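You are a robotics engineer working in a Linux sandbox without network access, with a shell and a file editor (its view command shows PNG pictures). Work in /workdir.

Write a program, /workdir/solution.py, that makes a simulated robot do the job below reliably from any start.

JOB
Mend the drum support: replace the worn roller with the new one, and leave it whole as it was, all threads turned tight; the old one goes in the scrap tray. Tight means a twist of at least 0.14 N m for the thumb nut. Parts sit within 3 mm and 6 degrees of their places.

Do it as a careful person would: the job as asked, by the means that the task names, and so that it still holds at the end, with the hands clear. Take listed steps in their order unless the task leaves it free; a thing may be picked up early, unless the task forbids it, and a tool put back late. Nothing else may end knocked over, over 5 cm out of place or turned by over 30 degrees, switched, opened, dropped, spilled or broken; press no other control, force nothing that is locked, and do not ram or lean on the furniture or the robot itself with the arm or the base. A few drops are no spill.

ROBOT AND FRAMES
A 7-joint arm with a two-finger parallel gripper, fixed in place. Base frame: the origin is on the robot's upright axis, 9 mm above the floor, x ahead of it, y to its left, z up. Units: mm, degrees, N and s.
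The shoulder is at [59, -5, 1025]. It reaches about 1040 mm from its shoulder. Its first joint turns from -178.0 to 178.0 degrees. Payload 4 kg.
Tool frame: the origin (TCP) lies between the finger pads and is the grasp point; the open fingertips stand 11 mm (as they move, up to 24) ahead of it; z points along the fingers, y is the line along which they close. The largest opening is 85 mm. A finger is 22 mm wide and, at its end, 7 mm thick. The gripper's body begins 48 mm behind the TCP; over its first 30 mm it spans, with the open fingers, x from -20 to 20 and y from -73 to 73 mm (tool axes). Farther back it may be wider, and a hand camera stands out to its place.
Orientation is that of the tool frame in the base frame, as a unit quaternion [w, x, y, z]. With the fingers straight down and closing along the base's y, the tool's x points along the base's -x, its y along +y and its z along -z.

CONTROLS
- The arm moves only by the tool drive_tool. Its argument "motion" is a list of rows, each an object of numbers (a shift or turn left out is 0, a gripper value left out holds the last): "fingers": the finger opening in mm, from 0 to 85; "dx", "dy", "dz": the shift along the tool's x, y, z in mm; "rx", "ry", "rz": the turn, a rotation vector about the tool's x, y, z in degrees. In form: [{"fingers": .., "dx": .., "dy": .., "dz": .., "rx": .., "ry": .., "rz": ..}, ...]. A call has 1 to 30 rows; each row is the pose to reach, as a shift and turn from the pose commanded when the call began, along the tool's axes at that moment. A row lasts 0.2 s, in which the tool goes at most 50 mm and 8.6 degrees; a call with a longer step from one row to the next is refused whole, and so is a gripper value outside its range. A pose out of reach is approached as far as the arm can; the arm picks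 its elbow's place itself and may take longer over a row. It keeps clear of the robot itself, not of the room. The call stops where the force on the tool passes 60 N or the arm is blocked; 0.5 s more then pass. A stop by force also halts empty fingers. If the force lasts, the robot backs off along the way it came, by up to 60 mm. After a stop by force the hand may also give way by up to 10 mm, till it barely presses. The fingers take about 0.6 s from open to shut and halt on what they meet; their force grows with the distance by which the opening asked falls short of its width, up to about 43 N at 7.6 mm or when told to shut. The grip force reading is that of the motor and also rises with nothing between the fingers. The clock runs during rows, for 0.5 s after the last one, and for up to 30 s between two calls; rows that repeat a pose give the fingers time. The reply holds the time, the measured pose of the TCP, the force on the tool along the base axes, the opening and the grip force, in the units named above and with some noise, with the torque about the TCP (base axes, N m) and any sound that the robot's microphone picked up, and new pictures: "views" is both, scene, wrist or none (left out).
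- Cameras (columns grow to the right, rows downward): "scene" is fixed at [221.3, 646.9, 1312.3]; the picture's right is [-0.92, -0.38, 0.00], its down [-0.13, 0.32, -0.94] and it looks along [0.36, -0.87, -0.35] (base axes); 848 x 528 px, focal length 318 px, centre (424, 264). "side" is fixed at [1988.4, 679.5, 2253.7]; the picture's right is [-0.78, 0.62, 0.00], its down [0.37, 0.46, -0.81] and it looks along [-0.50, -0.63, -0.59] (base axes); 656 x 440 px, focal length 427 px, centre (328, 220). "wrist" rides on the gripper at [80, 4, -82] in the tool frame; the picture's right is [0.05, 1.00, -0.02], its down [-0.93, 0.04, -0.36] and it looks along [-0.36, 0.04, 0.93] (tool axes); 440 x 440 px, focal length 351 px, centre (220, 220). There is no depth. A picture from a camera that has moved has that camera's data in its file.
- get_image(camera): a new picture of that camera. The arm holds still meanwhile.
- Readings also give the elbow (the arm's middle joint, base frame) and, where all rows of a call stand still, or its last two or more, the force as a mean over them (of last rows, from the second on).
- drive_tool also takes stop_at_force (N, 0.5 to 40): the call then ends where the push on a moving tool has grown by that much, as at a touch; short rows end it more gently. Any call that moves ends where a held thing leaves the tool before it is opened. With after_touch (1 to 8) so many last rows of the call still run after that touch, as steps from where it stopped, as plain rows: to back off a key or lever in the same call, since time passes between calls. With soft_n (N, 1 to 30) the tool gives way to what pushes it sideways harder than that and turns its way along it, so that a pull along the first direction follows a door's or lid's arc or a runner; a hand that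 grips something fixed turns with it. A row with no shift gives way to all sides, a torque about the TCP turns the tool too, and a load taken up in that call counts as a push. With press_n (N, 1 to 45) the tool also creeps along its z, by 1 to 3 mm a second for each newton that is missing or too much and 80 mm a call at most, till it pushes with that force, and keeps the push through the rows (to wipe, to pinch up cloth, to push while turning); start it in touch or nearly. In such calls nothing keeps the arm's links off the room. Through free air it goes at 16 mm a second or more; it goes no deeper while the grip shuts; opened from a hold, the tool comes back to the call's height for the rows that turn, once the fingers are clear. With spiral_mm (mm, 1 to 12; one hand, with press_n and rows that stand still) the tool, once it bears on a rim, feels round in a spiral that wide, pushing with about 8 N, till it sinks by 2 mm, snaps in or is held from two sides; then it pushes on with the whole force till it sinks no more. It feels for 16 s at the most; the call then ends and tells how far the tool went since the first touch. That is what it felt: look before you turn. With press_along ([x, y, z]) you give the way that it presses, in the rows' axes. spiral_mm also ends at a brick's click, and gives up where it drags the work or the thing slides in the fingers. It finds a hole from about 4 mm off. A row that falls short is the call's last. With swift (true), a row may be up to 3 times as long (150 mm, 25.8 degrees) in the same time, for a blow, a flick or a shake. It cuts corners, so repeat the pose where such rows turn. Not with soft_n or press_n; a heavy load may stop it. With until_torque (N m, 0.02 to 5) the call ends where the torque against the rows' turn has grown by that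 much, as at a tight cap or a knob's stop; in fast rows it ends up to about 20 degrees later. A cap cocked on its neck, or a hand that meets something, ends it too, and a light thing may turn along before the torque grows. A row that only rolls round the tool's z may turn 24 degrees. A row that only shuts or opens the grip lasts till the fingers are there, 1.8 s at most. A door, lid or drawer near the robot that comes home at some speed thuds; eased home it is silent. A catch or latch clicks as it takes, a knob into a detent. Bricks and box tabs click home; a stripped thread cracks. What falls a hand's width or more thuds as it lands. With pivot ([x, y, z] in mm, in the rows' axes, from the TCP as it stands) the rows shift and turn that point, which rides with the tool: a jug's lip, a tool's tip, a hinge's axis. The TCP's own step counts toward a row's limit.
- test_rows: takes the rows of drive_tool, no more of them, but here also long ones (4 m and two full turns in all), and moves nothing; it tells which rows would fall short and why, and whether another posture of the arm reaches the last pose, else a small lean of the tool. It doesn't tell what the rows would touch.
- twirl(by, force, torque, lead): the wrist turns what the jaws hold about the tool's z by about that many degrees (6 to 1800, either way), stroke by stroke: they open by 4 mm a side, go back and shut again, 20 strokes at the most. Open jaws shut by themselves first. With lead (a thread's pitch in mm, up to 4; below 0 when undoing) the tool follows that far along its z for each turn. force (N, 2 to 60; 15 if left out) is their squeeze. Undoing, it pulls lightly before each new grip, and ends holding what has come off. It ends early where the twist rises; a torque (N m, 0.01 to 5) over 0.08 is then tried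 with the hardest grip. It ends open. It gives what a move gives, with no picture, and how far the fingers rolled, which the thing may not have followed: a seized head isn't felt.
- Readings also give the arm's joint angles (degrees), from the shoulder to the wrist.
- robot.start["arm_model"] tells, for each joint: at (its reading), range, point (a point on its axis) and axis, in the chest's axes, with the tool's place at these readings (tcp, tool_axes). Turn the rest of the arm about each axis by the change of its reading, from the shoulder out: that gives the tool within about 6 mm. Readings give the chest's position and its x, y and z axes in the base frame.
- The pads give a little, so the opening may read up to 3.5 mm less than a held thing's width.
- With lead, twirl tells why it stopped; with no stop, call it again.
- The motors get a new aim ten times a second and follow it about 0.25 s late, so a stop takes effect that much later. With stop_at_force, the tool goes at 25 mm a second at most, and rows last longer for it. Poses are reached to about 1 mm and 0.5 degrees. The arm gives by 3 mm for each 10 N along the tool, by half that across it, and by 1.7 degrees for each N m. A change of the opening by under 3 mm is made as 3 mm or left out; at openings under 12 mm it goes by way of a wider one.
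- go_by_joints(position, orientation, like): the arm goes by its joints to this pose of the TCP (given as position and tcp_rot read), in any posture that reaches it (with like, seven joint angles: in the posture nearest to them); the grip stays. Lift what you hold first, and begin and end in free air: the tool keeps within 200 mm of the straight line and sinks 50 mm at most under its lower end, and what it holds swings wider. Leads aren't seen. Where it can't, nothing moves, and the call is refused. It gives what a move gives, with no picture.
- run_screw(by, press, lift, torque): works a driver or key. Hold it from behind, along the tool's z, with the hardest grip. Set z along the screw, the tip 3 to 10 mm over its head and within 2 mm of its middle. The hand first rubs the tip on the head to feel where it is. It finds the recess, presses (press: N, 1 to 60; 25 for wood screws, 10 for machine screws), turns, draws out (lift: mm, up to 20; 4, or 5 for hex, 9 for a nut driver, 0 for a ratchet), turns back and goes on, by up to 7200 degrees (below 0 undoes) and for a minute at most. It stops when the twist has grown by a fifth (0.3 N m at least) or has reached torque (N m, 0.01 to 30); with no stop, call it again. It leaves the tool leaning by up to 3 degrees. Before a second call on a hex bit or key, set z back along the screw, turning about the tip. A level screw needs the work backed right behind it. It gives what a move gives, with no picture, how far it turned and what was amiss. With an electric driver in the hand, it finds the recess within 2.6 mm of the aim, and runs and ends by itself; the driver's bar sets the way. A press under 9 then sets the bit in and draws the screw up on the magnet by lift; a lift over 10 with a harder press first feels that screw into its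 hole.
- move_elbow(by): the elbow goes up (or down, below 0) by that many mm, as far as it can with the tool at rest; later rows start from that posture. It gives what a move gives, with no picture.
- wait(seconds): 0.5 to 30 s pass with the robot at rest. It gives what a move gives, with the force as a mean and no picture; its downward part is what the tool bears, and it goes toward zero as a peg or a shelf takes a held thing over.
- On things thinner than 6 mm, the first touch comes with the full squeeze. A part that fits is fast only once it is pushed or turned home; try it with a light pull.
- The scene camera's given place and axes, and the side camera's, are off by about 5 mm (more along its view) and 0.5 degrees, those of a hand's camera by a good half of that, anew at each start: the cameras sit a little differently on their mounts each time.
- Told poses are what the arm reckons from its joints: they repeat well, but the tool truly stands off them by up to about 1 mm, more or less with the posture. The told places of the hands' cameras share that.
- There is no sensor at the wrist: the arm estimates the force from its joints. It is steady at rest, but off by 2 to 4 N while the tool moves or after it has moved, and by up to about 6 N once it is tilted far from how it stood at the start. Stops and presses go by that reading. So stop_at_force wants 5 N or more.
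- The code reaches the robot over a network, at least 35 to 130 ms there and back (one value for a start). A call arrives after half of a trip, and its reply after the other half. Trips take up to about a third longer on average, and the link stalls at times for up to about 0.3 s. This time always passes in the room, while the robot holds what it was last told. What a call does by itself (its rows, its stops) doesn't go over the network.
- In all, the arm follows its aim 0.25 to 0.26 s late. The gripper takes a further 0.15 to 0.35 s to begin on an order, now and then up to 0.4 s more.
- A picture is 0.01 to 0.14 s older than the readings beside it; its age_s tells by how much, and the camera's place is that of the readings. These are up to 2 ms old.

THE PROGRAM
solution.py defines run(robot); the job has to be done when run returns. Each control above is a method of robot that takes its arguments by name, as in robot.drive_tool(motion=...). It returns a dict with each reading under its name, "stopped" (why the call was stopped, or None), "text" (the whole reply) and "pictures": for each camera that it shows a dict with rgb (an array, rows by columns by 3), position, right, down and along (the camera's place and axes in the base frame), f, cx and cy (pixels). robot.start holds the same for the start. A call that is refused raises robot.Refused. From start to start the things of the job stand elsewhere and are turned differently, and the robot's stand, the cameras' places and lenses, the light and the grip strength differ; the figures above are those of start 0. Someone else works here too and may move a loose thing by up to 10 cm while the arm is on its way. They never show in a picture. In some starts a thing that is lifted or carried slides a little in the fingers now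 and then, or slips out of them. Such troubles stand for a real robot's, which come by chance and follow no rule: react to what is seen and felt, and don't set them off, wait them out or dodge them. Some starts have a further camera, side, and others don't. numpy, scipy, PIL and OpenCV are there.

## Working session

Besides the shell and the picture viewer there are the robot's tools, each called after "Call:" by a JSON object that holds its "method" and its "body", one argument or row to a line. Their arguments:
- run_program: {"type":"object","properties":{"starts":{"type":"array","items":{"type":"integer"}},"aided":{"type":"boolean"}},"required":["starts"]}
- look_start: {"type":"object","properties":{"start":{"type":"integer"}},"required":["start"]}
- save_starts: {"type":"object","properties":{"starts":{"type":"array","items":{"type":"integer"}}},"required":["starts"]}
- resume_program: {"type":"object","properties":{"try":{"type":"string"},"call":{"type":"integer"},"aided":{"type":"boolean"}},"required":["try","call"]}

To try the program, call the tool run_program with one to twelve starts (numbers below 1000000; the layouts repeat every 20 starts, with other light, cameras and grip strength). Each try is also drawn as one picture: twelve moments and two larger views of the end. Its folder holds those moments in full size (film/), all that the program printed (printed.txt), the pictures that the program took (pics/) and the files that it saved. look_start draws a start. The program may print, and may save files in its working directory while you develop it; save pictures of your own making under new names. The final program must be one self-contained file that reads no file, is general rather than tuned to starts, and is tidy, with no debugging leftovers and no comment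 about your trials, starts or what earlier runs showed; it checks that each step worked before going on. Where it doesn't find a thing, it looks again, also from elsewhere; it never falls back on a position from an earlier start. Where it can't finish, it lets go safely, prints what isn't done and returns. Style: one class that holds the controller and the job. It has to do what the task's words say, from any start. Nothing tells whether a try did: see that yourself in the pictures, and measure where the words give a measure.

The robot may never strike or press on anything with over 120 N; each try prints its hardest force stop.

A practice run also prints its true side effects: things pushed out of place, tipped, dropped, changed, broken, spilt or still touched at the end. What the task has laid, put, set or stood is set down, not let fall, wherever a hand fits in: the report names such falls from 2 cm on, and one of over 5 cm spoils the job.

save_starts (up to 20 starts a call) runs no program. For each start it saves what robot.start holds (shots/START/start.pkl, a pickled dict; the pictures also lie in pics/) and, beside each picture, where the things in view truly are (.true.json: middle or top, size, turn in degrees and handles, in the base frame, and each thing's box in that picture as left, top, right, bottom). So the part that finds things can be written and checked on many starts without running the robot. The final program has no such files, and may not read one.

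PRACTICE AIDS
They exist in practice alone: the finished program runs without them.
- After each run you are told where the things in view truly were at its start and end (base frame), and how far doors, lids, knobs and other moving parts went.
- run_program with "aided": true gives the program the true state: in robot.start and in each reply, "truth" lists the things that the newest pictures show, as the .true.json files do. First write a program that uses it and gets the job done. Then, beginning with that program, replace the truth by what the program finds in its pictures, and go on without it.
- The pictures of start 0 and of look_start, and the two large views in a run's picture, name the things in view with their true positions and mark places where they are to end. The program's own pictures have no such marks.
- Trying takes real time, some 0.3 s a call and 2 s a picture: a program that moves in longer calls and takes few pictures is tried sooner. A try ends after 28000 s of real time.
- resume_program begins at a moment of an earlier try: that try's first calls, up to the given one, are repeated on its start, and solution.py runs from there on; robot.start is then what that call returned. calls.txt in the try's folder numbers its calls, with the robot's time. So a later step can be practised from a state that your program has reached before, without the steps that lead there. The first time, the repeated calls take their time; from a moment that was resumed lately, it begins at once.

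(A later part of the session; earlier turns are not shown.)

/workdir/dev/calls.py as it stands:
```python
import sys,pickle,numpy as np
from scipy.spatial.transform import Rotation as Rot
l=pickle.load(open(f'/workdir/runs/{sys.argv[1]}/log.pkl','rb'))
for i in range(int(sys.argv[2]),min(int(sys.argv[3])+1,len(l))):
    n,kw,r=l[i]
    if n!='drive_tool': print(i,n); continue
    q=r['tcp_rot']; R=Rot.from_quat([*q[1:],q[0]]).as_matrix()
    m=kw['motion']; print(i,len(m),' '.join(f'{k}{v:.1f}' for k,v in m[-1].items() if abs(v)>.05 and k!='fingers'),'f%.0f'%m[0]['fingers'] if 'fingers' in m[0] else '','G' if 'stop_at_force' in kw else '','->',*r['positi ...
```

```bash
cd /workdir && sed -n 420,860p dev/main.py
```

```text
        showing = self.showing(edges, self.camera(view, bias)[0] - edges[:, :3])
        index = np.flatnonzero(showing & self.in_sight(view, edges[:, :3], [*things, *covers]))
        if not len(index):
            return Record(index=index, pixels=np.zeros((0, 2)), across=np.zeros((0, 2)), expected=0)
        pixels = self.project(view, edges[index, :3], bias)
        along = self.project(view, edges[index, :3] + 0.1 * edges[index, 3:6], bias) - pixels
        along /= np.linalg.norm(along, axis=1, keepdims=True)
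        across = along[:, ::-1] * [-1, 1]
        offsets = np.arange(-reach - 1, reach + 1.01, 0.25)
        grid = pixels[:, None] + offsets[:, None] * across[:, None]
        profile = np.mean([self.sample(view.features, grid + k * along[:, None]) for k in (-1, 0, 1)], axis=0)
        change = profile[:, 4:] - profile[:, :-4]
        change[..., 0] *= edges[index, 9:]
        strength, offsets = np.linalg.norm(change, axis=2), offsets[3:-3]
        before, here, after = strength[:, :-2], strength[:, 1:-1], strength[:, 2:]
        merit = here * ((here >= before) & (here > after) & (here > 3)) * np.exp(-0.7 * (offsets / reach) ** 2)
        exact = offsets + 0.125 * (before - after) / np.minimum(before - 2 * here + after, -1e-6)
        best = np.arange(len(index)), merit.argmax(1)
        found = merit[best] > 0
        return Record(index=index[found], pixels=(pixels + exact[best][:, None] * across)[found],
                      across=across[found], expected=len(index))

    def fit(self, views, model, guess, spread, covers=(), reaches=(6, 4, 2.5, 1.5, 1.5), bias=None):
        """Adjusts the numbers of `model` (numbers -> things) till its edges lie on those of the views.

        `spread` is how far each number may be off; `bias` (numbers -> camera error) fits the camera too.
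        Returns the numbers and, for each view, the share of the expected edges that it bears out.
        """
        guess, spread = np.array(guess, float), np.array(spread, float)
        bias = bias or (lambda _: self.bias)
        unit, state = np.eye(len(guess)), np.zeros(len(guess))

        def misses(at, traces):
            numbers = guess + spread * at
            points = self.edges_of(model(numbers))[:, :3]
            return [((self.project(view, points[t.index], bias(numbers)) - t.pixels) * t.across).sum(1)
                    for view, t in zip(views, traces)]

        for reach in reaches:
            numbers = guess + spread * state
            traces = [self.trace(view, model(numbers), covers, bias(numbers), reach) for view in views]
            miss = np.concatenate(misses(state, traces))
            slope = np.column_stack([np.concatenate(misses(state + 1e-3 * d, traces)) - miss for d in unit]) / 1e-3
            noise = max(0.35, reach / 5)
            for _ in range(3):
                weighted = slope.T / (9 * (noise ** 2 + miss ** 2))
                change = -np.linalg.solve(weighted @ slope + unit, weighted @ miss + state)
                state, miss = state + change, miss + slope @ change
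        support = [(np.abs(miss) < 1).sum() / max(t.expected, 30) for miss, t in zip(misses(state, traces), traces)]
        self.log_fit(views, model(guess + spread * state), traces, bias(guess + spread * state), support)  #DBG
        return guess + spread * state, np.array(support)

    def refine(self, views, thing, spread=(3, 3, 0.01, 3), covers=(), **options):
        """A thing with its place and yaw fitted to the views, and its support in the last one."""
        spread = [*spread[:3], 10 if thing.tilt == 90 else spread[3] * self.is_oblong(thing)]
        numbers, support = self.fit(views, lambda n: [self.moved(thing, n[:3], n[3])], [*thing.place, thing.yaw],
                                    spread, covers, **options)
        return self.moved(thing, numbers[:3], numbers[3]), support[-1]

    def candidates(self, view, things, middle, radius, cell, yaws, count=4):
        """The likeliest places and yaws, within `radius` of `middle`, of things modelled round the origin."""
        edges = self.edges_of(things)
        edges = edges[self.showing(edges, self.UP)]
        edges = edges[[self.gap(point, things, point[2] + 3) >= 0 for point in edges[:, :3]]]
        extent = int(np.hypot(*edges[:, :2].T).max() / cell) + 2
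        half = int(radius / cell)
        levels = np.round(edges[:, 2] / (5 * cell))
        layers = []
        for level in np.unique(levels):
            layer = edges[levels == level]
            plan, seen = self.plan(view, view.features, middle + layer[:, 2].mean() * self.UP, half + extent, cell)
            slope = (cv2.Sobel(plan, -1, 1, 0) + 1j * cv2.Sobel(plan, -1, 0, 1)) / 8
            grain = -seen.astype(float) * (slope ** 2).sum(2) / ((np.abs(slope) ** 2).sum(2) + 25)
            layers.append((layer, cv2.GaussianBlur(np.dstack([grain.real, grain.imag]).astype(np.float32), (0, 0), 0.6)))
        best, best_yaw = np.full((2, 2 * half + 1, 2 * half + 1), -np.inf)
        for yaw in yaws:
            turn, score = np.exp(1j * np.radians(yaw)), 0
            for layer, grain in layers:
                spots = np.round(layer[:, :2] @ [1, 1j] * turn / cell) + extent * (1 + 1j)
                wanted = (layer[:, 3:5] @ [1, 1j] * turn) ** 2
                template = np.zeros((2 * extent + 1, 2 * extent + 1, 2), np.float32)
                np.add.at(template, (spots.imag.astype(int), spots.real.astype(int)), np.c_[wanted.real, wanted.imag])
                score = score + cv2.matchTemplate(grain, template, cv2.TM_CCORR) / len(edges)
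            best_yaw[score > best] = yaw
            best = np.maximum(best, score)
        found = []
        while len(found) < count and best.max() > 0.15:
            row, column = np.unravel_index(best.argmax(), best.shape)
            found.append((middle + cell * np.array([column - half, row - half, 0]), best_yaw[row, column]))
            self.log('   candidate', things[0].kind, *found[-1], best.max())  #DBG
            cv2.circle(best, (int(column), int(row)), int(15 / cell), 0, -1)
        return found

    # ------------------------------------------------------------------ finding the bracket

    def whole_bracket(self, numbers, scale=None, nut_rises=None):
        """The untouched bracket at a place and yaw; the bar, and nuts of unknown height, only cover."""
        plate = self.thing('plate', numbers[:3], numbers[3], scale)
        rollers = [self.seated(('new roller', end), 0, plate) for end in (-1, 1)]
        nuts = [self.seated(('nut', end), rise, plate) for end, rise in zip((-1, 1), nut_rises or (0, 0))]
        covers = [self.seated(part, 0, plate) for part in (('bar', 0), ('spacer', -1), ('spacer', 1))]
        for thing in covers + ([] if nut_rises else nuts):
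            thing.edges = thing.edges[:0]
        return [plate] + rollers + nuts + covers

    def spot_bracket(self, view, middles, radius, cell, yaws):
        """Place and yaw of the untouched bracket as this one picture shows it, or None."""
        fits = [self.fit([view], self.whole_bracket, [*place, yaw], (8, 8, 15, 3), reaches=(6, 5, 4, 3, 2, 1.5))
                for middle in middles
                for place, yaw in self.candidates(view, self.whole_bracket(np.zeros(4)), middle, radius, cell, yaws, 2)]
        merits = [support[0] * min(1, 1.3 * self.in_sight(view, self.edges_of(self.whole_bracket(numbers))[:, :3]).mean())
                  for numbers, support in fits]
        self.log('  spot bracket', np.array(merits), fits[np.argmax(merits)][0] if fits else None)  #DBG
        return fits[np.argmax(merits)][0] if fits and max(merits) > 0.6 else None

    def sweep(self):
        """Looks round from high up, and yields each place and yaw at which the bracket seems to be."""
        first, high = self.bearing(self.place), (max(self.BENCH_LEVELS) + 320) * self.UP
        self.take_posture(480 * self.direction(first) + high)
        others = sorted((first + turn for turn in (-70, -35, 35, 70) if abs(first + turn) < 100), key=abs)
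        for radius in (540, 620):
            for azimuth in [first] + others:
                out = self.direction(azimuth)
                self.move(radius * out + high, self.inward(out))
                middles = [(radius + 30) * out + level * self.UP for level in self.BENCH_LEVELS]
                view = self.look()
                numbers = self.spot_bracket(view, middles, 260, 3.5, range(0, 180, 3))
                if numbers is not None:
                    yield view, numbers

    def reconcile(self, sightings):
        """Camera error, bracket pose and scale that agree with what each picture alone shows."""
        seen = [(view, self.project(view, self.edges_of(self.whole_bracket(numbers))[::12, :3]))
                for view, numbers in sightings]
        guess = np.r_[np.zeros(6), sightings[-1][1], self.scale]
        spread = np.array([3, 3, 3, 0.4, 0.4, 0.4, 30, 30, 30, 5, 0.03])

        def misses(numbers):
            points = self.edges_of(self.whole_bracket(numbers[6:10], numbers[10]))[::12, :3]
            return np.concatenate([(self.project(view, points, numbers[:6]) - pixels).ravel() / 3
                                   for view, pixels in seen] + [(numbers - guess) / spread])

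        return least_squares(misses, guess, x_scale=spread).x

    def measure_bracket(self, view, numbers):
        """Looks at the bracket from three sides to fix its pose, its scale and the camera's error."""
        numbers[3] = yaw = self.nearest(numbers[3], self.bearing(numbers) - 90, 180)
        sightings = [(view, numbers)]
        self.bracket = self.thing('plate', numbers[:3], yaw)
        stations = [(180, 220, 0), (180, 140, -15), (90, 220, 0), (90, 135, 0), (0, 135, -15), (0, 220, 0)]
        mirrored = self.heading < self.bearing(self.place)
        for turn, height, ahead in stations:
            view = self.look_at(self.bracket.place, height, yaw + (180 - turn if mirrored else turn), ahead)
            middles = [self.bracket.place + rise * self.UP for rise in (-9, 0, 9)]
            numbers = self.spot_bracket(view, middles, 30, 2.5, yaw + np.arange(-4, 5, 2))
            if numbers is None:
                return None
            sightings.append((view, numbers))
            joint = self.reconcile(sightings)
            self.bracket = self.thing('plate', joint[6:9], joint[9])
        views = [view for view, _ in sightings[1:]]
        self.log(' reconciled', joint)  #DBG
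        joint, support = self.fit(views, lambda n: self.whole_bracket(n[6:10], n[10], list(n[11:])), [*joint, 1, 1],
                                  (3, 3, 3, 0.4, 0.4, 0.4, 3, 3, 1, 1, 0.01, 2, 2),
                                  reaches=(6, 5, 4, 3, 2, 1.5, 1.5), bias=lambda n: n[:6])
        self.log(' calibrated', joint, support)  #DBG
        if support.min() < 0.55:
            return None
        self.bias, self.scale = joint[:6], joint[10]
        self.bracket = self.thing('plate', joint[6:9], joint[9])
        return views, joint[11:]

    def find_bracket(self):
        """Finds the bracket and tells its worn end by the tyre's colour. Returns the views taken."""
        measured = next(filter(None, (self.measure_bracket(*sighting) for sighting in self.sweep())), None)
        if not measured:
            raise RuntimeError('the drum support was not found')
        views, rises = measured
        tyre = [(x, y, 20) for x in (-8, -4, 0, 4, 8) for y in (-23, 23)]
        tints = [np.median([self.tint_at(view, self.seated(('new roller', end)), tyre) for view in views])
                 for end in (-1, 1)]
        steel = [(x, y, 4.7) for x in range(-30, 31, 10) for y in (-34, 34)]
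        self.steel_tint = np.median([self.tint_at(view, self.bracket, steel) for view in views])
        self.log(' tints', np.array(tints), self.steel_tint)  #DBG
        if tints[0] > tints[1]:
            self.bracket, rises = self.thing('plate', self.bracket.place, self.bracket.yaw + 180), rises[::-1]
        self.mounted = {('new roller', -1): 0, ('worn roller', 1): 0, ('spacer', -1): 0, ('spacer', 1): 0,
                        ('bar', 0): 0, ('nut', -1): rises[0], ('nut', 1): rises[1]}
        return views

    def touch_bracket(self):
        """Feels the top of the bar's rib, to tie the camera's heights to those of the fingertips."""
        bar = self.seated(('bar', 0))
        self.travel(bar.place, self.nearest(bar.yaw, self.heading, 180), fingers=0)
        view = self.track_bracket()
        bar = self.seated(('bar', 0))
        expected = bar.place[2] + self.PARTS['bar'].height * self.scale + self.fingertips(0)
        self.move(np.r_[bar.place[:2], expected + 14])
        if not self.feel_to(expected - 14, step=1):
            raise RuntimeError('the bar was not felt where it was seen')
        error = (self.place[2] - expected) * self.UP
        self.log(' touch error', error[2], self.reply['wrist_force'])  #DBG
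        self.bracket.place += error
        self.bias[:3] += view.axes.T @ error
        self.rise()

    def fit_bracket(self, view, place, yaw):
        """Fits the bracket in its present state, with the heights of its nuts; keeps the fit if it is good."""
        nuts = [part for part in self.mounted if part[0] == 'nut']
        centred = [part for part in (('new roller', -1), ('worn roller', 1)) if part in self.mounted]

        def model(numbers):
            plate = self.thing('plate', numbers[:3], numbers[3])
            rises = {**self.mounted, **dict(zip(nuts, numbers[4:]))}
            things = {part: self.seated(part, rise, plate) for part, rise in rises.items()}
            for part in set(things) - set(nuts + centred):
                things[part].edges = things[part].edges[:0]
            return [plate, *things.values()]

        guess = [*place, yaw] + [self.mounted[nut] for nut in nuts]
        numbers, support = self.fit([view], model, guess, [2, 2, 0.01, 1] + [1.5] * len(nuts), view.held)
        self.log('  bracket', numbers - guess, numbers[4:], support)  #DBG
        if support[0] < 0.55:
            return False
        self.bracket = self.thing('plate', numbers[:3], numbers[3])
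        self.mounted.update(zip(nuts, numbers[4:]))
        return True

    def track_bracket(self):
        """Updates the bracket's pose from here, or finds it anew from above. Returns the view from here."""
        view = self.look()
        if self.fit_bracket(view, self.bracket.place, self.bracket.yaw):
            return view
        place, yaw = self.bracket.place, self.bracket.yaw
        for turn in (180, 120, 240):
            wide = self.look_at(place, self.OVERVIEW, self.bearing(place) + turn, 50)
            origin = self.thing('plate', np.zeros(3))
            model = [origin] + [self.seated(part, rise, origin) for part, rise in self.mounted.items()]
            if any(self.fit_bracket(wide, *found)
                   for found in self.candidates(wide, model, place, 140, 2.5, yaw + np.arange(-88, 89, 2))):
                return None
        raise RuntimeError('the drum support was lost from sight')

    def stand_over(self, part, heading, level, fingers=None):
        """Brings the tool, or what it holds, over a part's seat, checked by a picture from there."""
        for _ in range(4):
            seat = self.seated(part)
            if part[0] == 'bar':
                heading = self.nearest(seat.yaw, heading, 180)
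            if np.linalg.norm((seat.place - self.place)[:2]) > 6:
                self.travel(seat.place, heading, fingers=fingers)
                heading = self.heading
            self.move(np.r_[self.place[:2], level], heading, fingers)
            view = self.track_bracket()
            if view and np.linalg.norm(self.seated(part).place - seat.place) < 4:
                return view
        raise RuntimeError('the drum support does not stay in place')

    # ------------------------------------------------------------------ finding the other things

    def map_board(self, views, half=130, cell=4):
        """Maps how far each spot round the bracket is from anything that is not bare board."""
        middle, wood = self.bracket.place.copy(), np.zeros((2 * half + 1,) * 2, bool)
        steps = np.arange(-half, half + 1) * float(cell)
        points = middle + np.dstack([*np.meshgrid(steps, steps), np.zeros(wood.shape)])
        beside = np.abs(self.gap(points, [self.bracket]) - 25) < 15
        for view in views:
            rgb, seen = self.plan(view, view.rgb, middle, half, cell)
            if (beside & seen).sum() > 50:
                usual = np.median(rgb[beside & seen], axis=0)
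                yellow = (rgb[..., 1] - rgb[..., 2]) / (rgb.sum(2) + 1) > 0.5 * (usual[1] - usual[2]) / usual.sum()
                wood |= seen & yellow & (self.tint(rgb) > 0.65 * self.tint(usual)) & (rgb.sum(2) > 0.6 * usual.sum())
        _, labels = cv2.connectedComponents(cv2.morphologyEx(wood.astype(np.uint8), cv2.MORPH_OPEN, np.ones((5, 5))))
        bare = np.isin(labels, labels[beside & (labels > 0)]).astype(np.uint8)
        if not bare.any():
            raise RuntimeError('the board was not found')
        _, (width, length), angle = cv2.minAreaRect(cv2.findNonZero(bare))
        outward = self.direction(self.nearest(angle + 90 * (width > length), self.bearing(middle), 180))
        self.board = Record(points=points, cell=cell, room=cell * cv2.distanceTransform(bare, cv2.DIST_L2, 5),
                            outward=outward, far_edge=(points[bare > 0] @ outward).max())
        self.log(' board', cell * width, cell * length, self.bearing(outward) - 90, self.board.far_edge - middle @ outward)  #DBG
        self.log_image('board', np.minimum(self.board.room * 3 + bare * 60, 255))  #DBG

    def room_at(self, points):
        cells = np.round((points - self.board.points[0, 0]) / self.board.cell).astype(int)
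        cells = np.clip(cells, 0, len(self.board.room) - 1)
        return self.board.room[cells[..., 1], cells[..., 0]]

    def lookouts(self):
        """Places from over which the board and the table round it are seen."""
        along = np.cross(self.board.outward, self.UP)
        return [self.bracket.place + x * along + y * self.board.outward
                for y in (0, -140, 70) for x in (200, -200, 0, 380, -380)]

    def spot_tray(self, view, half=150, cell=2):
        """The square, red tray as this picture shows it and whether all of it is in sight, or None."""
        middle = np.r_[view.tool[0][:2], self.bracket.place[2] + 26]
        rgb, seen = self.plan(view, view.rgb, middle, half, cell)
        red, green, blue = cv2.split(rgb)
        mask = seen & (red - green > 0.3 * red + 8) & (red - green > 2.5 * np.abs(green - blue))
        mask = cv2.morphologyEx(mask.astype(np.uint8), cv2.MORPH_CLOSE, np.ones((3, 3)))
        outlines = cv2.findContours(mask, cv2.RETR_EXTERNAL, cv2.CHAIN_APPROX_NONE)[0]
        for outline in sorted(outlines, key=cv2.contourArea, reverse=True):
            (column, row), sides, angle = cv2.minAreaRect(outline)
            place = np.r_[middle[:2] + cell * (np.array([column, row]) - half), self.bracket.place[2]]
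            by_board = self.room_at(place + self.ring(85, 0, 16)[:, :3]).max() > 0
            if by_board and cell * min(sides) > 20 and 50 < cell * max(sides) < 145:
                whole = cell * min(sides) > 90 and min(sides) > 0.92 * max(sides)
                self.log('  tray', place, cell * np.array(sides), angle, whole)  #DBG
                return self.thing('tray', place, angle), whole
        return None

    def find_tray(self):
        for place in ([self.tray.place] if self.tray else []) + self.lookouts():
            for ahead in (45, 45, 65):
                view = self.look_at(place, self.OVERVIEW, self.bearing(place), ahead)
                found = self.spot_tray(view)
                if not found:
                    break
                self.tray, whole = found
                if whole and np.linalg.norm(self.tray.place - place) < 40:
                    return view
                place = self.tray.place
        raise RuntimeError('the scrap tray was not found')

    def spot_part(self, view, part, middle, radius):
        """The loose part within `radius` of `middle`, on whichever face this picture shows it, or None."""
        kind = part[0]
        others = [thing for thing in self.known_things(but=part) if thing.kind not in ('plate', 'tray')]
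        best, best_merit = None, 0
        for tilt in (0, 90, 180):
            if (kind, tilt) not in self.shapes or best_merit > 0.85:
                continue
            model = self.thing(kind, np.zeros(3), tilt=tilt)
            cell, yaws = 1.2, range(0, 360, 15 if tilt == 90 else 360)
            if kind == 'bar':
                cell, yaws = 2.0, self.loose[part].yaw + np.arange(-90, 90, 2)
            poses = [(place, yaw) for place, yaw in self.candidates(view, [model], middle, radius, cell, yaws, 8)
                     if self.gap(place, others) > 4 and place @ self.board.outward < self.board.far_edge + 25]
            for place, yaw in poses + [(place, yaw + 180) for place, yaw in poses if tilt == 90]:
                thing, support = self.refine([view], self.moved(model, place, yaw), (3, 3, 4, 3), reaches=(4, 2.5, 1.5, 1.5))
                in_sight = self.in_sight(view, self.edges_of([thing])[:, :3], view.held).mean()
                merit = support - np.linalg.norm(place - middle) / 2000
                self.log('  spot', kind, tilt, thing.place, thing.yaw, support, in_sight)  #DBG
                if support > 0.6 and in_sight > 0.6 and merit > best_merit and self.has_its_colour(view, thing):
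                    best, best_merit = thing, merit
        return best

    def search(self, part):
        """Yields sightings of a loose part from high up: round where it was last, then all over the board."""
        for place in ([self.loose[part].place] if part in self.loose else []) + self.lookouts():
            place = np.r_[place[:2], self.bracket.place[2]]
            thing = self.spot_part(self.look_at(place, self.OVERVIEW), part, place, 220)
            if thing:
                yield thing
        raise RuntimeError(f'the {part[0]} was not found')

    def survey(self, views):
        """Maps the free board and notes where the tray and the new roller are."""
        ends = [self.bracket.place + x * self.bracket.axes[:, 0] for x in (-200, 200)]
        wide = [(place, self.look_at(place, self.OVERVIEW, ahead=0)) for place in ends]
        self.map_board(views + [view for _, view in wide])
        roller = ('new roller', 1)
        for place, view in wide:
            self.tray = self.tray or (self.spot_tray(view) or [None])[0]
            thing = self.spot_part(view, roller, place, 220)
            if thing:
                self.loose[roller] = thing
        if not self.tray:
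            self.find_tray()
        if roller not in self.loose:
            self.loose[roller] = next(self.search(roller))

    # ------------------------------------------------------------------ room for the hand

    def open_width(self, kind):
        return self.PARTS[kind].width * self.scale + 13

    def hand_room(self, kind, places, heading, things):
        """Clearance of the open hand, down round a part, from the things and from the leaflet behind the board."""
        half, foot = self.open_width(kind) / 2, np.max(places[..., 2])
        limbs = [(80 * self.direction(heading), 35, 65)]
        for aside in (self.direction(heading - 90), self.direction(heading + 90)):
            limbs += [((half + 3) * aside, 12, 2.5), ((half + 18) * aside, 16, 24), ((45 + half / 4) * aside, 18, 48)]
        return np.min([np.minimum(self.gap(places + offset, things, foot + height),
                                  self.board.far_edge + 40 - (places + offset) @ self.board.outward) - radius
                       for offset, radius, height in limbs], axis=0)

    def slant_room(self, places, heading, things):
        """Clearance of the hand as it swings over a part to tip it, which the arm can do only side on."""
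        ahead = self.direction(heading)
        gaps = [self.gap(places + x * ahead, things, self.bracket.place[2] + 24) - 50 for x in range(-170, 150, 50)]
        side_on = np.abs(places @ ahead) < 0.45 * np.hypot(*places[:, :2].T)
        return np.where(side_on, np.min(gaps + [self.gap(places - 25 * ahead, things) - 50], axis=0), -99)

    def awkwardness(self, place, heading):
        """Cost, in mm of clearance, of the roll to a heading and of a wrist wound past its easy range."""
        winding = self.nearest(heading - np.degrees(np.arctan2(place[..., 1], place[..., 0])), 0)
        return np.abs(winding - self.heading + self.bearing(self.place)) / 100 + 8 * (np.abs(winding) > self.SWING)

    def roomiest_heading(self, thing, step, things):
        """The heading, in steps from the thing's yaw, that leaves the hand most room round it."""
        return max(thing.yaw + np.arange(0, 360, step), key=lambda heading: min(
            self.hand_room(thing.kind, thing.place, heading, things), 20) - self.awkwardness(thing.place, heading))

    def free_spot(self, part, tilt=0):
        """The best place on the bare board for a part, and the heading to set it down with."""
        kind, things = part[0], self.known_things(but=part)
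        if kind != 'bar' and ('bar', 0) in self.mounted:
            things.append(self.thing('bar', *self.free_spot(('bar', 0))))
        places = self.board.points[::2, ::2][self.board.room[::2, ::2] > 12]
        places = places[(np.hypot(*places[:, :2].T) > 400) & (self.lean_at(places + self.TRAVEL * self.UP) == 0)]
        if kind == 'bar':
            headings, spine, radius = self.bracket.yaw + np.arange(0, 360, 10), np.linspace(-76, 76, 9), 14
        else:
            headings, spine, radius = self.bracket.yaw + np.arange(0, 360, 30), [0], self.PARTS[kind].width / 2
        neighbours = [thing for other, thing in self.loose.items() if other != part]
        way = np.linalg.norm(places - self.seated(part).place, axis=1)
        choices = []
        for heading in headings:
            body = places[:, None] + np.outer(spine, self.direction(heading))
            room = np.min([self.room_at(body) + 5, self.gap(body, things) - 5, self.gap(body, neighbours) - 20], axis=(0, 2))
            room = np.minimum(room - radius, self.hand_room(kind, places, heading, things) + 5)
            if tilt:
                room = np.minimum(room, self.slant_room(places, heading, things) + 15)
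            merit = np.minimum(room, 25) - way / 40 - self.awkwardness(places, heading)
            choices += [(merit[k], room[k], places[k], heading) for k in np.argsort(merit)[-1:]]
        _, room, place, heading = max(choices, key=lambda choice: choice[0], default=(0, 0, None, None))
        self.log('  free spot', part, place, heading, room)  #DBG
        if room <= 0:
            raise RuntimeError(f'there is no room on the board for the {kind}')
        return place, heading

    # ------------------------------------------------------------------ handling parts

    def let_go(self):
        """Opens the fingers round the held part, and returns it as it then stands."""
        thing, self.held = self.carried(), None
        self.set_fingers(self.open_width(thing.kind))
        return self.moved(thing, thing.place)
```

```bash
cd /workdir && sed -n 860,1320p dev/main.py
```

```text
    def still_held(self):
        """Tells whether the part is still in the fingers; if not, notes where to look for it."""
        if self.held and not self.grips(self.held.part[0]):
            part = self.held.part
            self.log(' LOST', part, self.reply['gripper_width'])  #DBG
            self.loose[part] = self.let_go()
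            self.loose[part].place[2] = self.bracket.place[2]
        return self.held is not None

    def grasp(self, part, thing):
        """Lowers the open fingers round a part from straight above and shuts them; tells whether they hold it."""
        kind, yaw = part[0], thing.yaw if self.is_oblong(thing) else None
        height, waist = self.grip_height(kind, thing.tilt), self.waist(kind, thing.tilt)
        level = thing.place[2] + height
        place = thing.place - self.attitude(thing.place + height * self.UP, self.heading)[:, 2] * (height - waist)
        self.move(np.r_[place[:2], self.place[2]], None if yaw is None else self.nearest(yaw, self.heading, 180))
        if self.feel_to(level, step=5) and self.feel_to(level) and self.place[2] > level + 2:
            self.log(' blocked', self.place[2] - level)  #DBG
            return False
        self.centre_on(place, yaw)
        self.set_fingers(0)
        self.log(' grasp', part, self.reply['gripper_width'] - self.PARTS[kind].width * self.scale)  #DBG
        if not self.grips(kind):
            self.set_fingers(self.open_width(kind))
            return False
        self.note_held(part, thing)
        return True

    def close_in(self, part):
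        """Finds a loose part and brings the open fingers just over it; returns it as two pictures show it."""
        kind, board = part[0], self.bracket.place[2]
        sightings = self.search(part)
        for _ in range(20):
            last = self.loose[part]
            heading = self.roomiest_heading(last, 180 if self.is_oblong(last) else 15, self.known_things(but=part))
            above = self.look_at(last.place, self.TRAVEL + (40 if kind == 'bar' else 0), heading, 40)
            thing = self.spot_part(above, part, np.r_[last.place[:2], board], 60)
            self.loose[part] = thing or next(sightings)
            if not thing or thing.tilt != last.tilt or np.linalg.norm((thing.place - last.place)[:2]) > 15:
                continue
            self.travel(thing.place, heading, fingers=self.open_width(kind))
            self.move(np.r_[thing.place[:2], board + max(68, thing.bulk[:, 5].max() + 38)])
            views = [above, self.look()]
            thing, support = self.refine(views, thing, (3, 3, 5, 3), reaches=(8, 6, 4, 2.5, 1.5, 1.5))
            self.log(' pick', part, thing.tilt, thing.place, thing.place[2] - board, thing.yaw, support)  #DBG
            if abs(thing.place[2] - board) < 2.7:
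                thing, support = self.refine(views, self.moved(thing, np.r_[thing.place[:2], board]))
            if support > 0.5:
                return thing
            self.loose[part] = next(sightings)
        raise RuntimeError(f'the {kind} was not found')

    def tip_up(self, thing):
        """Tips a part that lies on the board a quarter turn toward upright, by swinging the hand over it."""
        kind = thing.kind
        backward = thing.tilt == 90 and abs(self.nearest(thing.yaw - self.heading, 0)) > 90
        first, second = (55, -25) if backward else (-25, 55)
        length = self.fingertips(self.PARTS[kind].width * self.scale) - 3
        for self.slant, tilt, opening in ((first, thing.tilt, 0), (second, thing.tilt - 90, self.open_width(kind))):
            along = self.attitude(thing.place, self.heading)[:, 2]
            finger_corner = 3 * -along[2] + 11 * np.hypot(*along[:2])
            pivot = np.r_[thing.place[:2], self.bracket.place[2] + max(self.waist(kind, tilt), finger_corner + 1.5)]
            place = pivot - length * along
            self.move(place + 45 * self.UP)
            self.feel_to(place[2], step=3)
            self.set_fingers(opening)
            self.log(' tip', self.slant, self.place[2] - place[2], self.reply['gripper_width'], self.reply['wrist_force'])  #DBG
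            self.move(self.place + 45 * self.UP)
        self.slant = 0
        self.rise()

    def pick_up(self, part):
        """Finds a loose part, stands it up if it has fallen over, grips it and sees how it sits in the fingers."""
        for _ in range(8):
            thing = self.loose[part] = self.close_in(part)
            if not self.grasp(part, thing):
                continue
            thing, support = self.refine([self.look()], thing, (1, 1, 0.01, 2), reaches=(3, 2, 1.5, 1.5))
            self.note_held(part, thing)
            self.log('  in hand', self.held.place, self.bearing(self.held.axes[:, 0]), support)  #DBG
            del self.loose[part]
            self.rise()
            if self.still_held():
                if not thing.tilt:
                    return
                if self.park():
                    self.tip_up(self.loose[part])
        raise RuntimeError(f'the {part[0]} could not be picked up')

    def set_down(self, place, heading):
        """Lowers the held part at a place till it bears, and lets go; not so if it bears too high."""
        self.travel(place, heading)
        if not self.still_held():
            return False
        part = self.held.part
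        self.centre_on(place, tolerance=2)
        level = self.place[2] + place[2] - self.carried().place[2]
        self.move(np.r_[self.place[:2], level + 40])
        if not self.feel_to(level + 8, step=5) or self.place[2] > level + 14:
            self.feel_to(level - 14, step=1.2, force=5)
        self.log(' set down', part, self.place[2] - level, self.reply['wrist_force'])  #DBG
        if not self.still_held() or self.place[2] > level + 14:
            return False
        self.loose[part] = self.let_go()
        self.rise()
        return True

    def park(self):
        """Sets the held part down on a free spot of the board; tells whether it stayed in the fingers till then."""
        for _ in range(4):
            place, heading = self.free_spot(self.held.part, self.held.thing.tilt)
            if self.held.part[0] == 'bar':
                heading += self.heading - self.carried().yaw
            if self.set_down(place, heading):
                return True
            if not self.held:
                return False
            self.board.room[np.linalg.norm(self.board.points - place, axis=2) < 60] = 0
        raise RuntimeError(f'the {self.held.part[0]} could not be set down')

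    def clear_level(self, kind):
        """Level of the TCP at which a gripped part is just clear of the studs."""
        return self.bracket.place[2] + self.STUD_TOP * self.scale + self.grip_height(kind) + 8

    def height_on_stud(self, view, part):
        """How far over its seat the picture shows a part on its stud; infinite if it is not there."""
        seat = self.seated(part)
        others = [self.seated(other, rise) for other, rise in self.mounted.items() if other != part]
        rises = np.arange(0, self.STUD_TOP - self.PARTS[part[0]].seat, 2)
        fits = [self.refine([view], self.seated(part, rise), (0.8, 0.8, 1.2, 0.5), [self.bracket, *others],
                            reaches=(3, 2, 1.5, 1.5)) for rise in rises]
        thing, support = fits[np.argmax([fit[1] for fit in fits] + 0.1 * (rises == 0))]
        self.log('  on stud', part, thing.place - seat.place, support)  #DBG
        return thing.place[2] - seat.place[2] if support > 0.65 and self.has_its_colour(view, thing) else np.inf

    def along_bracket(self):
        return self.nearest(self.bracket.yaw, self.bearing(self.bracket.place))

    def is_on_stud(self, part):
        """Looks whether a part that is not in the fingers rests on its stud, and notes where it is."""
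        view = self.stand_over(part, self.along_bracket(), self.clear_level(part[0]), 85)
        rise = self.height_on_stud(view, part)
        if rise < np.inf:
            self.loose.pop(part, None)
            self.mounted[part] = rise if part[0] == 'nut' or rise > 2.5 else 0
        else:
            self.mounted.pop(part, None)
            self.loose.setdefault(part, self.seated(part))
        return part in self.mounted

    def draw_off(self, part):
        """Lifts the gripped part off its stud; tells whether it is off."""
        start, level = self.place[2], self.clear_level(part[0])
        if all(self.feel_to(level, step=4, force=7) for _ in range(2)) and self.grips(part[0]):
            self.log(' binds', part, self.place[2] - start, self.reply['wrist_force'])  #DBG
            self.feel_to(start)
            self.let_go()
            return False
        del self.mounted[part]
        self.rise()
        return self.still_held() or not self.is_on_stud(part)

    def take_off(self, part):
        """Takes the bar, the spacer or the roller off the bracket."""
        kind = part[0]
        for _ in range(5):
            self.stand_over(part, self.along_bracket(), self.clear_level(kind), self.open_width(kind))
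            if self.grasp(part, self.seated(part, self.mounted[part])) and self.draw_off(part):
                return
        raise RuntimeError(f'the {kind} could not be taken off')

    def sits_as_gripped(self, view):
        thing = self.carried()
        fitted, support = self.refine([view], thing, (1, 1, 0.01, 2), reaches=(3, 2, 1.5, 1.5))
        self.log('  in hand now', (fitted.place - thing.place) @ self.axes, fitted.yaw - thing.yaw, support)  #DBG
        return support > 0.55 and np.linalg.norm(fitted.place - thing.place) < 0.7

    def lower_onto_stud(self, part):
        """Lowers the held part till it rests on its seat or thread, feeling round where it is stopped early."""
        seat, rest = self.seated(part), self.thread.get(part, 0)
        offsets = [np.zeros(3)] * 2 + [*self.ring(0.9, 0, 6)[:, :3], *self.ring(1.8, 0, 8)[:, :3]]
        for attempt, offset in enumerate(offsets):
            self.centre_on(seat.place + offset, seat.yaw if part[0] == 'bar' else None)
            level = self.place[2] + seat.place[2] + rest - self.carried().place[2]
            if self.place[2] < level + 22 or not self.feel_to(level + 4, step=2.5):
                self.feel_to(level - 6, step=1.2)
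            rise = self.carried().place[2] - seat.place[2]
            self.log(' lower', part, offset[:2], 'rise', rise, rest, (self.carried().place - seat.place)[:2], self.reply['wrist_force'])  #DBG
            if not self.grips(part[0]):
                return False
            if rise > rest + 2 and attempt % 3 == 0 and not self.sits_as_gripped(view := self.look()):
                rise = self.height_on_stud(view, part)
                if rise > rest + 2:
                    return False
            if rise < rest + 2:
                self.mounted[part] = rise if part[0] == 'nut' else 0
                return True
            self.move(self.place + 3 * self.UP)
        return False

    def bring_to_stud(self, part):
        """Fetches a loose part and slides it on to its stud; one that shifts in the fingers is gripped anew."""
        kind = part[0]
        for _ in range(8):
            self.pick_up(part)
            heading = self.bearing(self.seated(part).place) + self.SWING if kind == 'nut' else self.along_bracket()
            if kind == 'bar':
                heading += self.heading - self.carried().yaw
            view = self.stand_over(part, heading, self.clear_level(kind))
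            if self.grips(kind) and self.sits_as_gripped(view) and self.lower_onto_stud(part):
                return
            self.rise()
            if self.still_held():
                self.park()
            elif self.is_on_stud(part):
                return
        raise RuntimeError(f'the {kind} could not be put on')

    def put_on(self, part):
        """Mounts the roller, the spacer or the bar, and looks whether it lies on its seat."""
        for _ in range(3):
            self.bring_to_stud(part)
            if self.held:
                self.let_go()
            if self.is_on_stud(part):
                if not self.mounted[part]:
                    return
                self.remove(part)
        raise RuntimeError(f'the {part[0]} does not sit in its place')

    # ------------------------------------------------------------------ thumb nuts

    def straddle_nut(self, nut, winding):
        """Puts the open fingers round a nut on its stud, and measures how high it stands."""
        heading = self.bearing(self.seated(nut).place) + winding
        for _ in range(4):
            place = self.seated(nut, self.mounted[nut]).place + self.grip_height('nut') * self.UP
            near = np.linalg.norm(self.place - place) < 6
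            self.stand_over(nut, heading, place[2] if near else self.clear_level('nut'), self.open_width('nut'))
            place = self.seated(nut, self.mounted[nut]).place + self.grip_height('nut') * self.UP
            self.centre_on(place, tolerance=0.55)
            if self.place[2] < place[2] + 3:
                return
            self.feel_to(place[2], step=5)
        raise RuntimeError('the fingers could not get round a thumb nut')

    def turn_nut(self, nut, angle, firm=False, **options):
        """Turns a nut (clockwise above zero) along its thread, with a light or a firm grip."""
        if not self.held:
            self.set_fingers(0 if firm else self.PARTS['nut'].width * self.scale - 5)
            if not self.grips('nut'):
                raise RuntimeError('a thumb nut was not felt where it was seen')
            self.note_held(nut, self.seated(nut, self.mounted[nut]))
        start, per_degree = self.heading, self.PITCH * self.scale / 360
        rise = max(self.mounted[nut], 0)
        arrived = self.roll(angle, advance=min(angle * per_degree, rise), **options)
        self.log(' turned', nut, start - self.heading, 'from rise', self.mounted[nut], self.reply['wrist_force'], self.reply['wrist_torque'][2], self.reply['grasp_force'])  #DBG
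        self.mounted[nut] = max(rise - (start - self.heading) * per_degree, 0)
        return arrived

    def wrench(self, nut, angle):
        """A short, firm turn that bears down to hold the bracket; returns the twist that opening takes away."""
        level = self.place[2]
        self.turn_nut(nut, angle, firm=True, press=2.2)
        self.drive([np.array([0, 0, self.place[2] - level, 0, 0, 0])])
        self.drive([np.zeros(6)])
        torque = self.reply['wrist_torque'][2]
        self.let_go()
        self.log(' twist', torque - self.reply['wrist_torque'][2])  #DBG
        return torque - self.reply['wrist_torque'][2]

    def comes_free(self, idle_force):
        """Tries the gripped nut with a light pull."""
        start = self.place
        for lift in (3, 6):
            self.move(start + lift * self.UP)
            self.log(' pull', self.reply['wrist_force'][2] - idle_force)  #DBG
            if self.reply['wrist_force'][2] < idle_force - 3.2:
                self.move(start - self.UP)
                return False
        return True

    def unscrew(self, nut):
        """Undoes a nut stroke by stroke and lifts it off."""
        before, idle_forces = np.inf, []
        for _ in range(22):
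            self.straddle_nut(nut, -self.SWING)
            angle, rise = 2 * self.SWING, self.mounted[nut]
            if rise < min(before + 0.4, 2):
                self.wrench(nut, -30)
                angle -= 30
            near_the_end = rise > 3.5 and bool(idle_forces)
            self.turn_nut(nut, -angle, press=-1 if near_the_end else 0, until_torque=0.38)
            self.thread[nut], before = self.mounted[nut], rise
            if near_the_end and self.comes_free(np.median(idle_forces)) and self.draw_off(nut):
                return
            if self.held:
                self.let_go()
                idle_forces.append(self.reply['wrist_force'][2])
        raise RuntimeError('a thumb nut could not be undone')

    def bears_twist(self, nut):
        """Tells whether the nut twice bears more than the twist asked for; gives up where it turns freely."""
        twists = []
        while len(twists) < 2 or (len(twists) < 9 and max(twists[-2:]) > 0.06):
            twists.append(self.wrench(nut, 11))
            if sum(twist > 1.2 * self.TIGHT for twist in twists) == 2:
                return True
        return False

    def straighten_bracket(self, home):
        """Slides the bracket back by the bar's rib if it has turned along with a nut."""
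        bar = ('bar', 0)
        for _ in range(3):
            self.track_bracket()
            if abs(self.bracket.yaw - home.yaw) < 8:
                return
            self.log(' straighten', self.bracket.yaw - home.yaw)  #DBG
            self.stand_over(bar, self.along_bracket(), self.clear_level('bar'), self.open_width('bar'))
            if self.grasp(bar, self.seated(bar)):
                shift, turn = home.place - self.bracket.place, home.yaw - self.bracket.yaw
                self.glide(self.place + shift * [1, 1, 0], self.heading + turn, 2, stop_at_force=15)
                self.let_go()

    def screw_on(self, nut):
        """Starts a nut on its stud, runs it down and checks that it is both home and tight.

        The bracket is loose, so the strokes near the seat are slow and end as soon as the twist grows.
        """
        self.bring_to_stud(nut)
        home, may_be_home = self.bracket, False
        for _ in range(30):
            if not self.held:
                self.straddle_nut(nut, self.SWING)
            rise = self.mounted[nut]
            if rise > 2.2:
                self.turn_nut(nut, 2 * self.SWING, press=0.8, until_torque=0.38)
                self.let_go()
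            elif not may_be_home:
                may_be_home = not self.turn_nut(nut, 180, press=0.8, step=12, until_torque=0.22) or rise < 1.1
                self.let_go()
            else:
                tight, may_be_home = self.bears_twist(nut), False
                self.straighten_bracket(home)
                if tight:
                    self.rise()
                    return
        raise RuntimeError('a thumb nut could not be tightened')

    # ------------------------------------------------------------------ the job

    def remove(self, part):
        """Takes a part off the bracket and parks it on the board."""
        if part[0] == 'nut':
            self.unscrew(part)
        else:
            self.take_off(part)
        for _ in range(4):
            if not self.still_held():
                self.pick_up(part)
            if self.park():
                return
        raise RuntimeError(f'the {part[0]} keeps slipping out of the fingers')

    def lies_in_tray(self, part):
        thing = self.spot_part(self.find_tray(), part, self.tray.place + 4 * self.UP, 60)
        if thing:
            self.loose[part] = thing
        return bool(thing) and (np.abs((thing.place - self.tray.place) @ self.tray.axes)[:2] < 28).all()

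    def scrap(self, part):
        """Takes the worn roller off and sets it down in the tray."""
        self.take_off(part)
        for _ in range(4):
            if not self.still_held():
                self.pick_up(part)
            self.find_tray()
            others = [thing for thing in self.known_things() if thing is not self.tray]
            heading = self.roomiest_heading(self.thing(part[0], self.tray.place, self.tray.yaw), 90, others)
            self.set_down(self.tray.place + 4 * self.UP, heading)
            if not self.held and self.lies_in_tray(part):
                return
        raise RuntimeError('the worn roller could not be set down in the tray')

    def prepare(self):
        views = self.find_bracket()
        self.touch_bracket()
        self.survey(views)

    def withdraw(self):
        """Sets down whatever is still held and takes the hand clear of the work."""
        try:
            if self.held and self.held.part in self.mounted:
                self.let_go()
            if self.still_held():
                self.park()
            if self.bracket:
                self.rise(self.TRAVEL + 80)
        except (RuntimeError, self.robot.Refused) as trouble:
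            print(f'The hand could not be taken clear: {trouble}.')

    def run(self):
        steps = [
            ('find the work', self.prepare),
            ('undo the first nut', self.remove, ('nut', -1)),
            ('undo the second nut', self.remove, ('nut', 1)),
            ('take off the bar', self.remove, ('bar', 0)),
            ('take off the spacer', self.remove, ('spacer', 1)),
            ('scrap the worn roller', self.scrap, ('worn roller', 1)),
            ('fit the new roller', self.put_on, ('new roller', 1)),
            ('refit the spacer', self.put_on, ('spacer', 1)),
            ('refit the bar', self.put_on, ('bar', 0)),
            ('tighten the first nut', self.screw_on, ('nut', 1)),
            ('tighten the second nut', self.screw_on, ('nut', -1)),
        ]
        try:
            while steps:
                _, action, *arguments = steps[0]
                self.log('STEP', steps[0][0])  #DBG
                action(*arguments)
                steps.pop(0)
            print('The roller is replaced, both nuts are tight and the worn roller is in the tray.')
        except (RuntimeError, self.robot.Refused) as trouble:
            print(f"Stopped: {trouble}. Not done: {', '.join(step[0] for step in steps)}.")
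        self.withdraw()


def run(robot):
    DrumSupportRepair(robot).run()
```

```bash
cd /workdir && python dev/calls.py 015_start41 272 292; grep -v -e candidate -e ' spot ' runs/015_start41/log.txt | sed -n '1,400p' | grep -n -i -e LOST -e grasp -e 'free spot' -e ' tip ' -e ' pick ' -e 'set down' -e STEP -e DROP | tail -60
```

```text
272 1    -> 481.1 -176.0 808.0 y-88.1 ln -0.2 -0.0 F 0.2 -1.0 -1.0 T -0.04 w 39.6 
273 1 dx0.2   -> 481.1 -176.1 808.0 y-88.1 ln -0.2 -0.0 F 0.3 -1.1 -1.0 T -0.04 w 39.6 
274 9 dz42.0  G -> 481.1 -176.1 765.5 y-88.1 ln -0.3 -0.0 F 1.7 -1.2 0.8 T -0.1 w 39.6 
275 1 dy0.2   -> 481.2 -176.1 765.9 y-88.1 ln -0.2 -0.0 F 1.7 -1.1 1.0 T -0.11 w 39.6 
276 1 dy0.2   -> 481.2 -176.1 765.9 y-88.1 ln -0.2 -0.0 F 1.7 -1.2 0.9 T -0.1 w 39.6 
277 1 dy0.2   -> 481.2 -176.1 765.9 y-88.1 ln -0.2 -0.0 F 1.7 -1.1 1.0 T -0.1 w 39.6 
278 1  f0  -> 481.3 -176.1 766.0 y-88.1 ln -0.2 -0.0 F 1.8 -1.0 1.1 T -0.11 w 26.6 
279 1    -> 481.3 -176.1 766.0 y-88.1 ln -0.2 -0.0 F 1.8 -0.9 1.3 T -0.1 w 26.6 
280 3 dz-109.0   -> 480.0 -175.1 875.5 y-88.1 ln -0.2 -0.0 F 0.2 0.1 0.5 T 0.01 w 26.6 
281 1 dx4.9 dy-12.5 rz0.1   -> 493.8 -180.4 874.9 y-88.1 ln -0.3 -0.0 F 1.2 -1.7 -1.4 T 0.03 w 26.6 
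282 2 dz68.9   -> 493.1 -180.7 805.5 y-88.1 ln -0.2 -0.0 F 1.4 0.3 -1.2 T 0.07 w 26.6 
283 7 dz32.0  G -> 493.1 -180.5 773.0 y-88.1 ln -0.3 -0.0 F 1.6 -3.0 -0.8 T -0.11 w 26.6 
284 19 dz22.0  G -> 495.9 -181.0 774.8 y-87.9 ln -0.2 -0.0 F 0.6 -1.0 0.8 T -0.05 w 0.0 stopped in r
285 1  f40  -> 495.7 -181.0 774.7 y-88.1 ln -0.2 -0.0 F 0.4 -1.1 0.9 T -0.04 w 40.0 
286 3 dy0.3 dz-99.2 rx0.2   -> 494.6 -181.7 873.0 y-88.1 ln 0.2 0.0 F 0.6 -0.4 0.7 T 0.08 w 40.0 
287 1 dx-39.6 dy-1.0 rz1.9 f85  -> 494.6 -141.7 873.7 y-90.0 ln 0.1 -0.1 F 0.3 -3.2 -0.3 T -0.06 w 85.3 
288 1    -> 494.3 -141.4 873.3 y-90.0 ln 0.1 -0.1 F 0.4 -3.2 0.1 T -0.07 w 85.3 
289 1 dx38.4 dy0.7 f40  -> 493.5 -180.0 873.7 y-89.9 ln 0.1 0.2 F 0.3 -2.0 1.0 T -0.03 w 39.6 
290 2 dz67.0   -> 493.9 -180.1 806.7 y-90.0 ln 0.0 0.2 F -0.6 -1.0 -1.4 T 0.07 w 39.6 
291 1    -> 494.0 -180.1 806.6 y-89.9 ln 0.1 0.2 F -0.5 -1.5 -1.5 T 0.06 w 39.6 
292 1 dx0.1 dy0.2   -> 494.0 -180.1 806.7 y-90.0 ln 0.1 0.2 F -0.6 -1.2 -1.3 T 0.06 w 39.6 
1:0 t0 STEP find the work
10:29 t44 STEP undo the first nut
40:114 DROP ('nut', -1) row 1 3 [-85, -59, 0] [371.8, -484.3, 873.3]
41:116 t208  LOST ('nut', -1) 0.00
48:127 t226  pick ('nut', -1) 180 [ 308.72 -589.35  730.73] -8.26 0.00 0.95
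49:133 t234  grasp ('nut', -1) -0.52
51:140 t249  set down ('nut', -1) -0.25 [-0.7, -1.4, 1.6]
52:145 t258  tip -25 0.00 0.00 [1.6, -2.6, 7.7]
54:150 t268  tip 55 7.98 40.00 [-1.6, -1.2, 4.5]
60:162 t282  pick ('nut', -1) 180 [ 503.64 -175.37  738.93] -0.06 0.00 0.89
61:166 t288  grasp ('nut', -1) -0.22
63:173 t298  set down ('nut', -1) 0.91 [0.7, -2.1, 1.4]
64:178 t309  tip -25 0.00 0.00 [1.0, -1.6, 8.3]
66:183 t319  tip 55 8.08 40.00 [-0.7, -1.0, 2.2]
69:190 t328  pick ('nut', -1) 180 [ 503.8  -176.08  738.59] -0.40 0.00 0.81
70:196 t335  grasp ('nut', -1) -0.52
72:202 t346  set down ('nut', -1) -0.69 [1.6, -1.8, -0.2]
73:207 t356  tip -25 0.00 0.00 [0.7, -4.3, 11.2]
75:212 t366  tip 55 7.98 40.00 [0.8, -2.5, 3.9]
78:219 t375  pick ('nut', -1) 180 [ 502.63 -177.93  740.06] 1.07 0.00 0.92
79:225 t382  grasp ('nut', -1) -9.52
82:232 t391  pick ('nut', -1) 180 [ 503.63 -177.61  739.21] 0.22 0.00 0.94
83:236 t397  grasp ('nut', -1) -9.52
86:243 t408  pick ('nut', -1) 180 [ 504.3  -178.    739.38] 0.39 0.00 0.88
87:249 t415  grasp ('nut', -1) -0.22
89:255 t424  set down ('nut', -1) 0.91 [0.3, -1.2, 0.6]
90:260 t434  tip -25 0.00 0.00 [-1.3, -2.9, 11.3]
92:265 t443  tip 55 7.88 40.00 [1.5, -1.4, 2.9]
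95:272 t453  pick ('nut', -1) 180 [ 480.64 -176.28  739.24] 0.25 0.00 0.94
96:278 t461  grasp ('nut', -1) -0.22
98:284 t469  set down ('nut', -1) 9.71 [0.6, -1.0, 0.8]
99:284 t469  LOST ('nut', -1) 0.00
102:291 t479  pick ('nut', -1) 180 [ 494.76 -180.08  739.6 ] 0.61 0.00 0.86
103:297 t486  grasp ('nut', -1) -0.22
105:303 t496  set down ('nut', -1) -0.79 [0.9, -2.4, 0.2]
106:308 t505  tip -25 0.00 0.00 [0.0, -3.3, 9.9]
108:313 t514  tip 55 8.18 40.00 [0.5, -4.5, 0.5]
```

```bash
cd /workdir && cat dev/wrap.py dev/stress.py dev/build.sh dev/ed.py dev/calls.py; ls runs | tail -30; df -h . | tail -1
```

```text
# ---- development wrapper
import pickle, traceback, os
np.set_printoptions(precision=2, suppress=True, linewidth=200)
class Spy:
    def __init__(s, robot):
        s.r = robot; s.Refused = robot.Refused; s.start = robot.start; s.calls = [('start', {}, s.slim(robot.start))]; s.f = open('log.txt', 'w'); s.truth = None; s.clock = 0
    def slim(s, r):
        r = dict(r)
        r['pictures'] = {k: {**p, 'rgb': cv2.imencode('.png', np.asarray(p['rgb']))[1]} for k, p in (r.get('pictures') or {}).items() if k == 'wrist'}
        return r
    def __getattr__(s, name):
        def call(**kw):
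            r = getattr(s.r, name)(**kw); s.calls.append((name, kw, s.slim(r))); s.clock = r.get('clock', s.clock)
            odd = [l for l in r['text'].split('\n') if any(w in l for w in ('sound', 'heard', 'thud', 'out of reach'))]
            if (r.get('stopped') and 'stop_at_force' not in kw) or odd or (r.get('stopped') and 'left' in r['stopped']): print(len(s.calls) - 1, '!!', r.get('stopped'), odd, file=s.f)
            return r
        return call
def fmt(a):
    if isinstance(a, (float, np.floating)): return '%.2f' % a
    return str(a)
def _log(self, *a):
    print(len(self.robot.calls) - 1, 't%.0f' % self.robot.clock, *map(fmt, a), file=self.robot.f); self.robot.f.flush()
DrumSupportRepair.log = _log
DrumSupportRepair.log_fit = lambda *a: None
DrumSupportRepair.log_image = lambda self, n, im: cv2.imwrite('dbg_' + n + '.png', np.asarray(im, np.uint8))
def run(robot):
    spy = Spy(robot)
    try:
        DrumSupportRepair(spy).run()
    except Exception:
        print(traceback.format_exc()[-900:])
    finally:
        pickle.dump(spy.calls, open('log.pkl', 'wb')); spy.f.close()

# ---- drop injection (development only)
import random
DROPS = int(os.environ.get('DROPS', NDROPS))
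_call = Spy.__getattr__
def _get(s, name):
    call = _call(s, name)
    if name != 'drive_tool': return call
    def drive(**kw):
        j = s.__dict__.get('job')
        if 'rng' not in s.__dict__:
            s.rng = random.Random(str(s.start['position']) + 'SEED'); s.marks = sorted(s.rng.uniform(0, 3400) for _ in range(DROPS)); s.way = 0
        m = kw['motion']; d = float(np.linalg.norm([m[-1][k] for k in ('dx', 'dy', 'dz')]))
        if j is not None and j.held and not j.held.thing.tilt and d > 15 and 'stop_at_force' not in kw:
            s.way += d
            if s.marks and s.way > s.marks[0]:
                s.marks.pop(0); k = s.rng.randrange(len(m))
                rows = [dict(r) for r in m[:k + 2]]; rows[k]['fingers'] = min(j.reply['gripper_width'] + 10, 85)
                call(motion=rows)
                r = dict(call(motion=[{'fingers': 0}], views='wrist')); r['stopped'] = 'the held thing left the tool'
                print(len(s.calls) - 1, 'DROP', j.held.part, 'row', k, len(m), [round(m[-1][k]) for k in ('dx', 'dy', 'dz')], r['position'], file=s.f)
                return r
        return call(**kw)
    return drive
Spy.__getattr__ = _get
_init = DrumSupportRepair.__init__
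def _i(self, robot): _init(self, robot); robot.job = self
DrumSupportRepair.__init__ = _i
#!/bin/sh
cd /workdir
if [ "$1" = final ]; then grep -v '#DBG' dev/main.py > solution.py
elif [ "$1" = stress ]; then (cat dev/main.py dev/wrap.py; sed "s/NDROPS/$2/; s/SEED/$3/" dev/stress.py) > solution.py
else cat dev/main.py dev/wrap.py > solution.py; fi
python -m py_compile solution.py && wc -l solution.py
import re
class Ed:
    def __init__(s): s.s=open('/workdir/dev/main.py').read()
    def rep(s,a,b):
        assert s.s.count(a)==1,(s.s.count(a),a); s.s=s.s.replace(a,b)
    def fn(s,name,new):
        m=re.search(r'^(    @staticmethod\n)?    def %s\(.*?(?=^    def |^    @|^    # -----|^\ndef run)'%name,s.s,re.S|re.M); assert m,name
        s.s=s.s[:m.start()]+(new.strip('\n')+'\n\n' if new else '')+s.s[m.end():]
    def save(s): open('/workdir/dev/main.py','w').write(s.s)
import sys,pickle,numpy as np
from scipy.spatial.transform import Rotation as Rot
l=pickle.load(open(f'/workdir/runs/{sys.argv[1]}/log.pkl','rb'))
for i in range(int(sys.argv[2]),min(int(sys.argv[3])+1,len(l))):
    n,kw,r=l[i]
    if n!='drive_tool': print(i,n); continue
    q=r['tcp_rot']; R=Rot.from_quat([*q[1:],q[0]]).as_matrix()
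    m=kw['motion']; print(i,len(m),' '.join(f'{k}{v:.1f}' for k,v in m[-1].items() if abs(v)>.05 and k!='fingers'),'f%.0f'%m[0]['fingers'] if 'fingers' in m[0] else '','G' if 'stop_at_force' in kw else '','->',*r['position'],'y%.1f'%np.degrees(np.arctan2(R[1,0],R[0,0])),'ln',*np.round(np.degrees(R[:2,2]),1),'F',*r['wrist_force'],'T',r['wrist_torque'][2],'w',r['gripper_width'],(r['stopped'] or '')[:int(sys.argv[4]) if len(sys.argv)>4 else 12])
010_start20
011_start21
011_start22
011_start24
011_start26
011_start27
011_start28
011_start29
011_start30
011_start31
011_start32
011_start33
011_start34
012_start22
012_start24
012_start27
012_start32
012_start34
012_start35
012_start36
012_start37
012_start38
012_start39
012_start43
012_start45
014_start35
015_start35
015_start40
015_start41
015_start44
/dev/vda        252G  3.5G   78G   5% /
```

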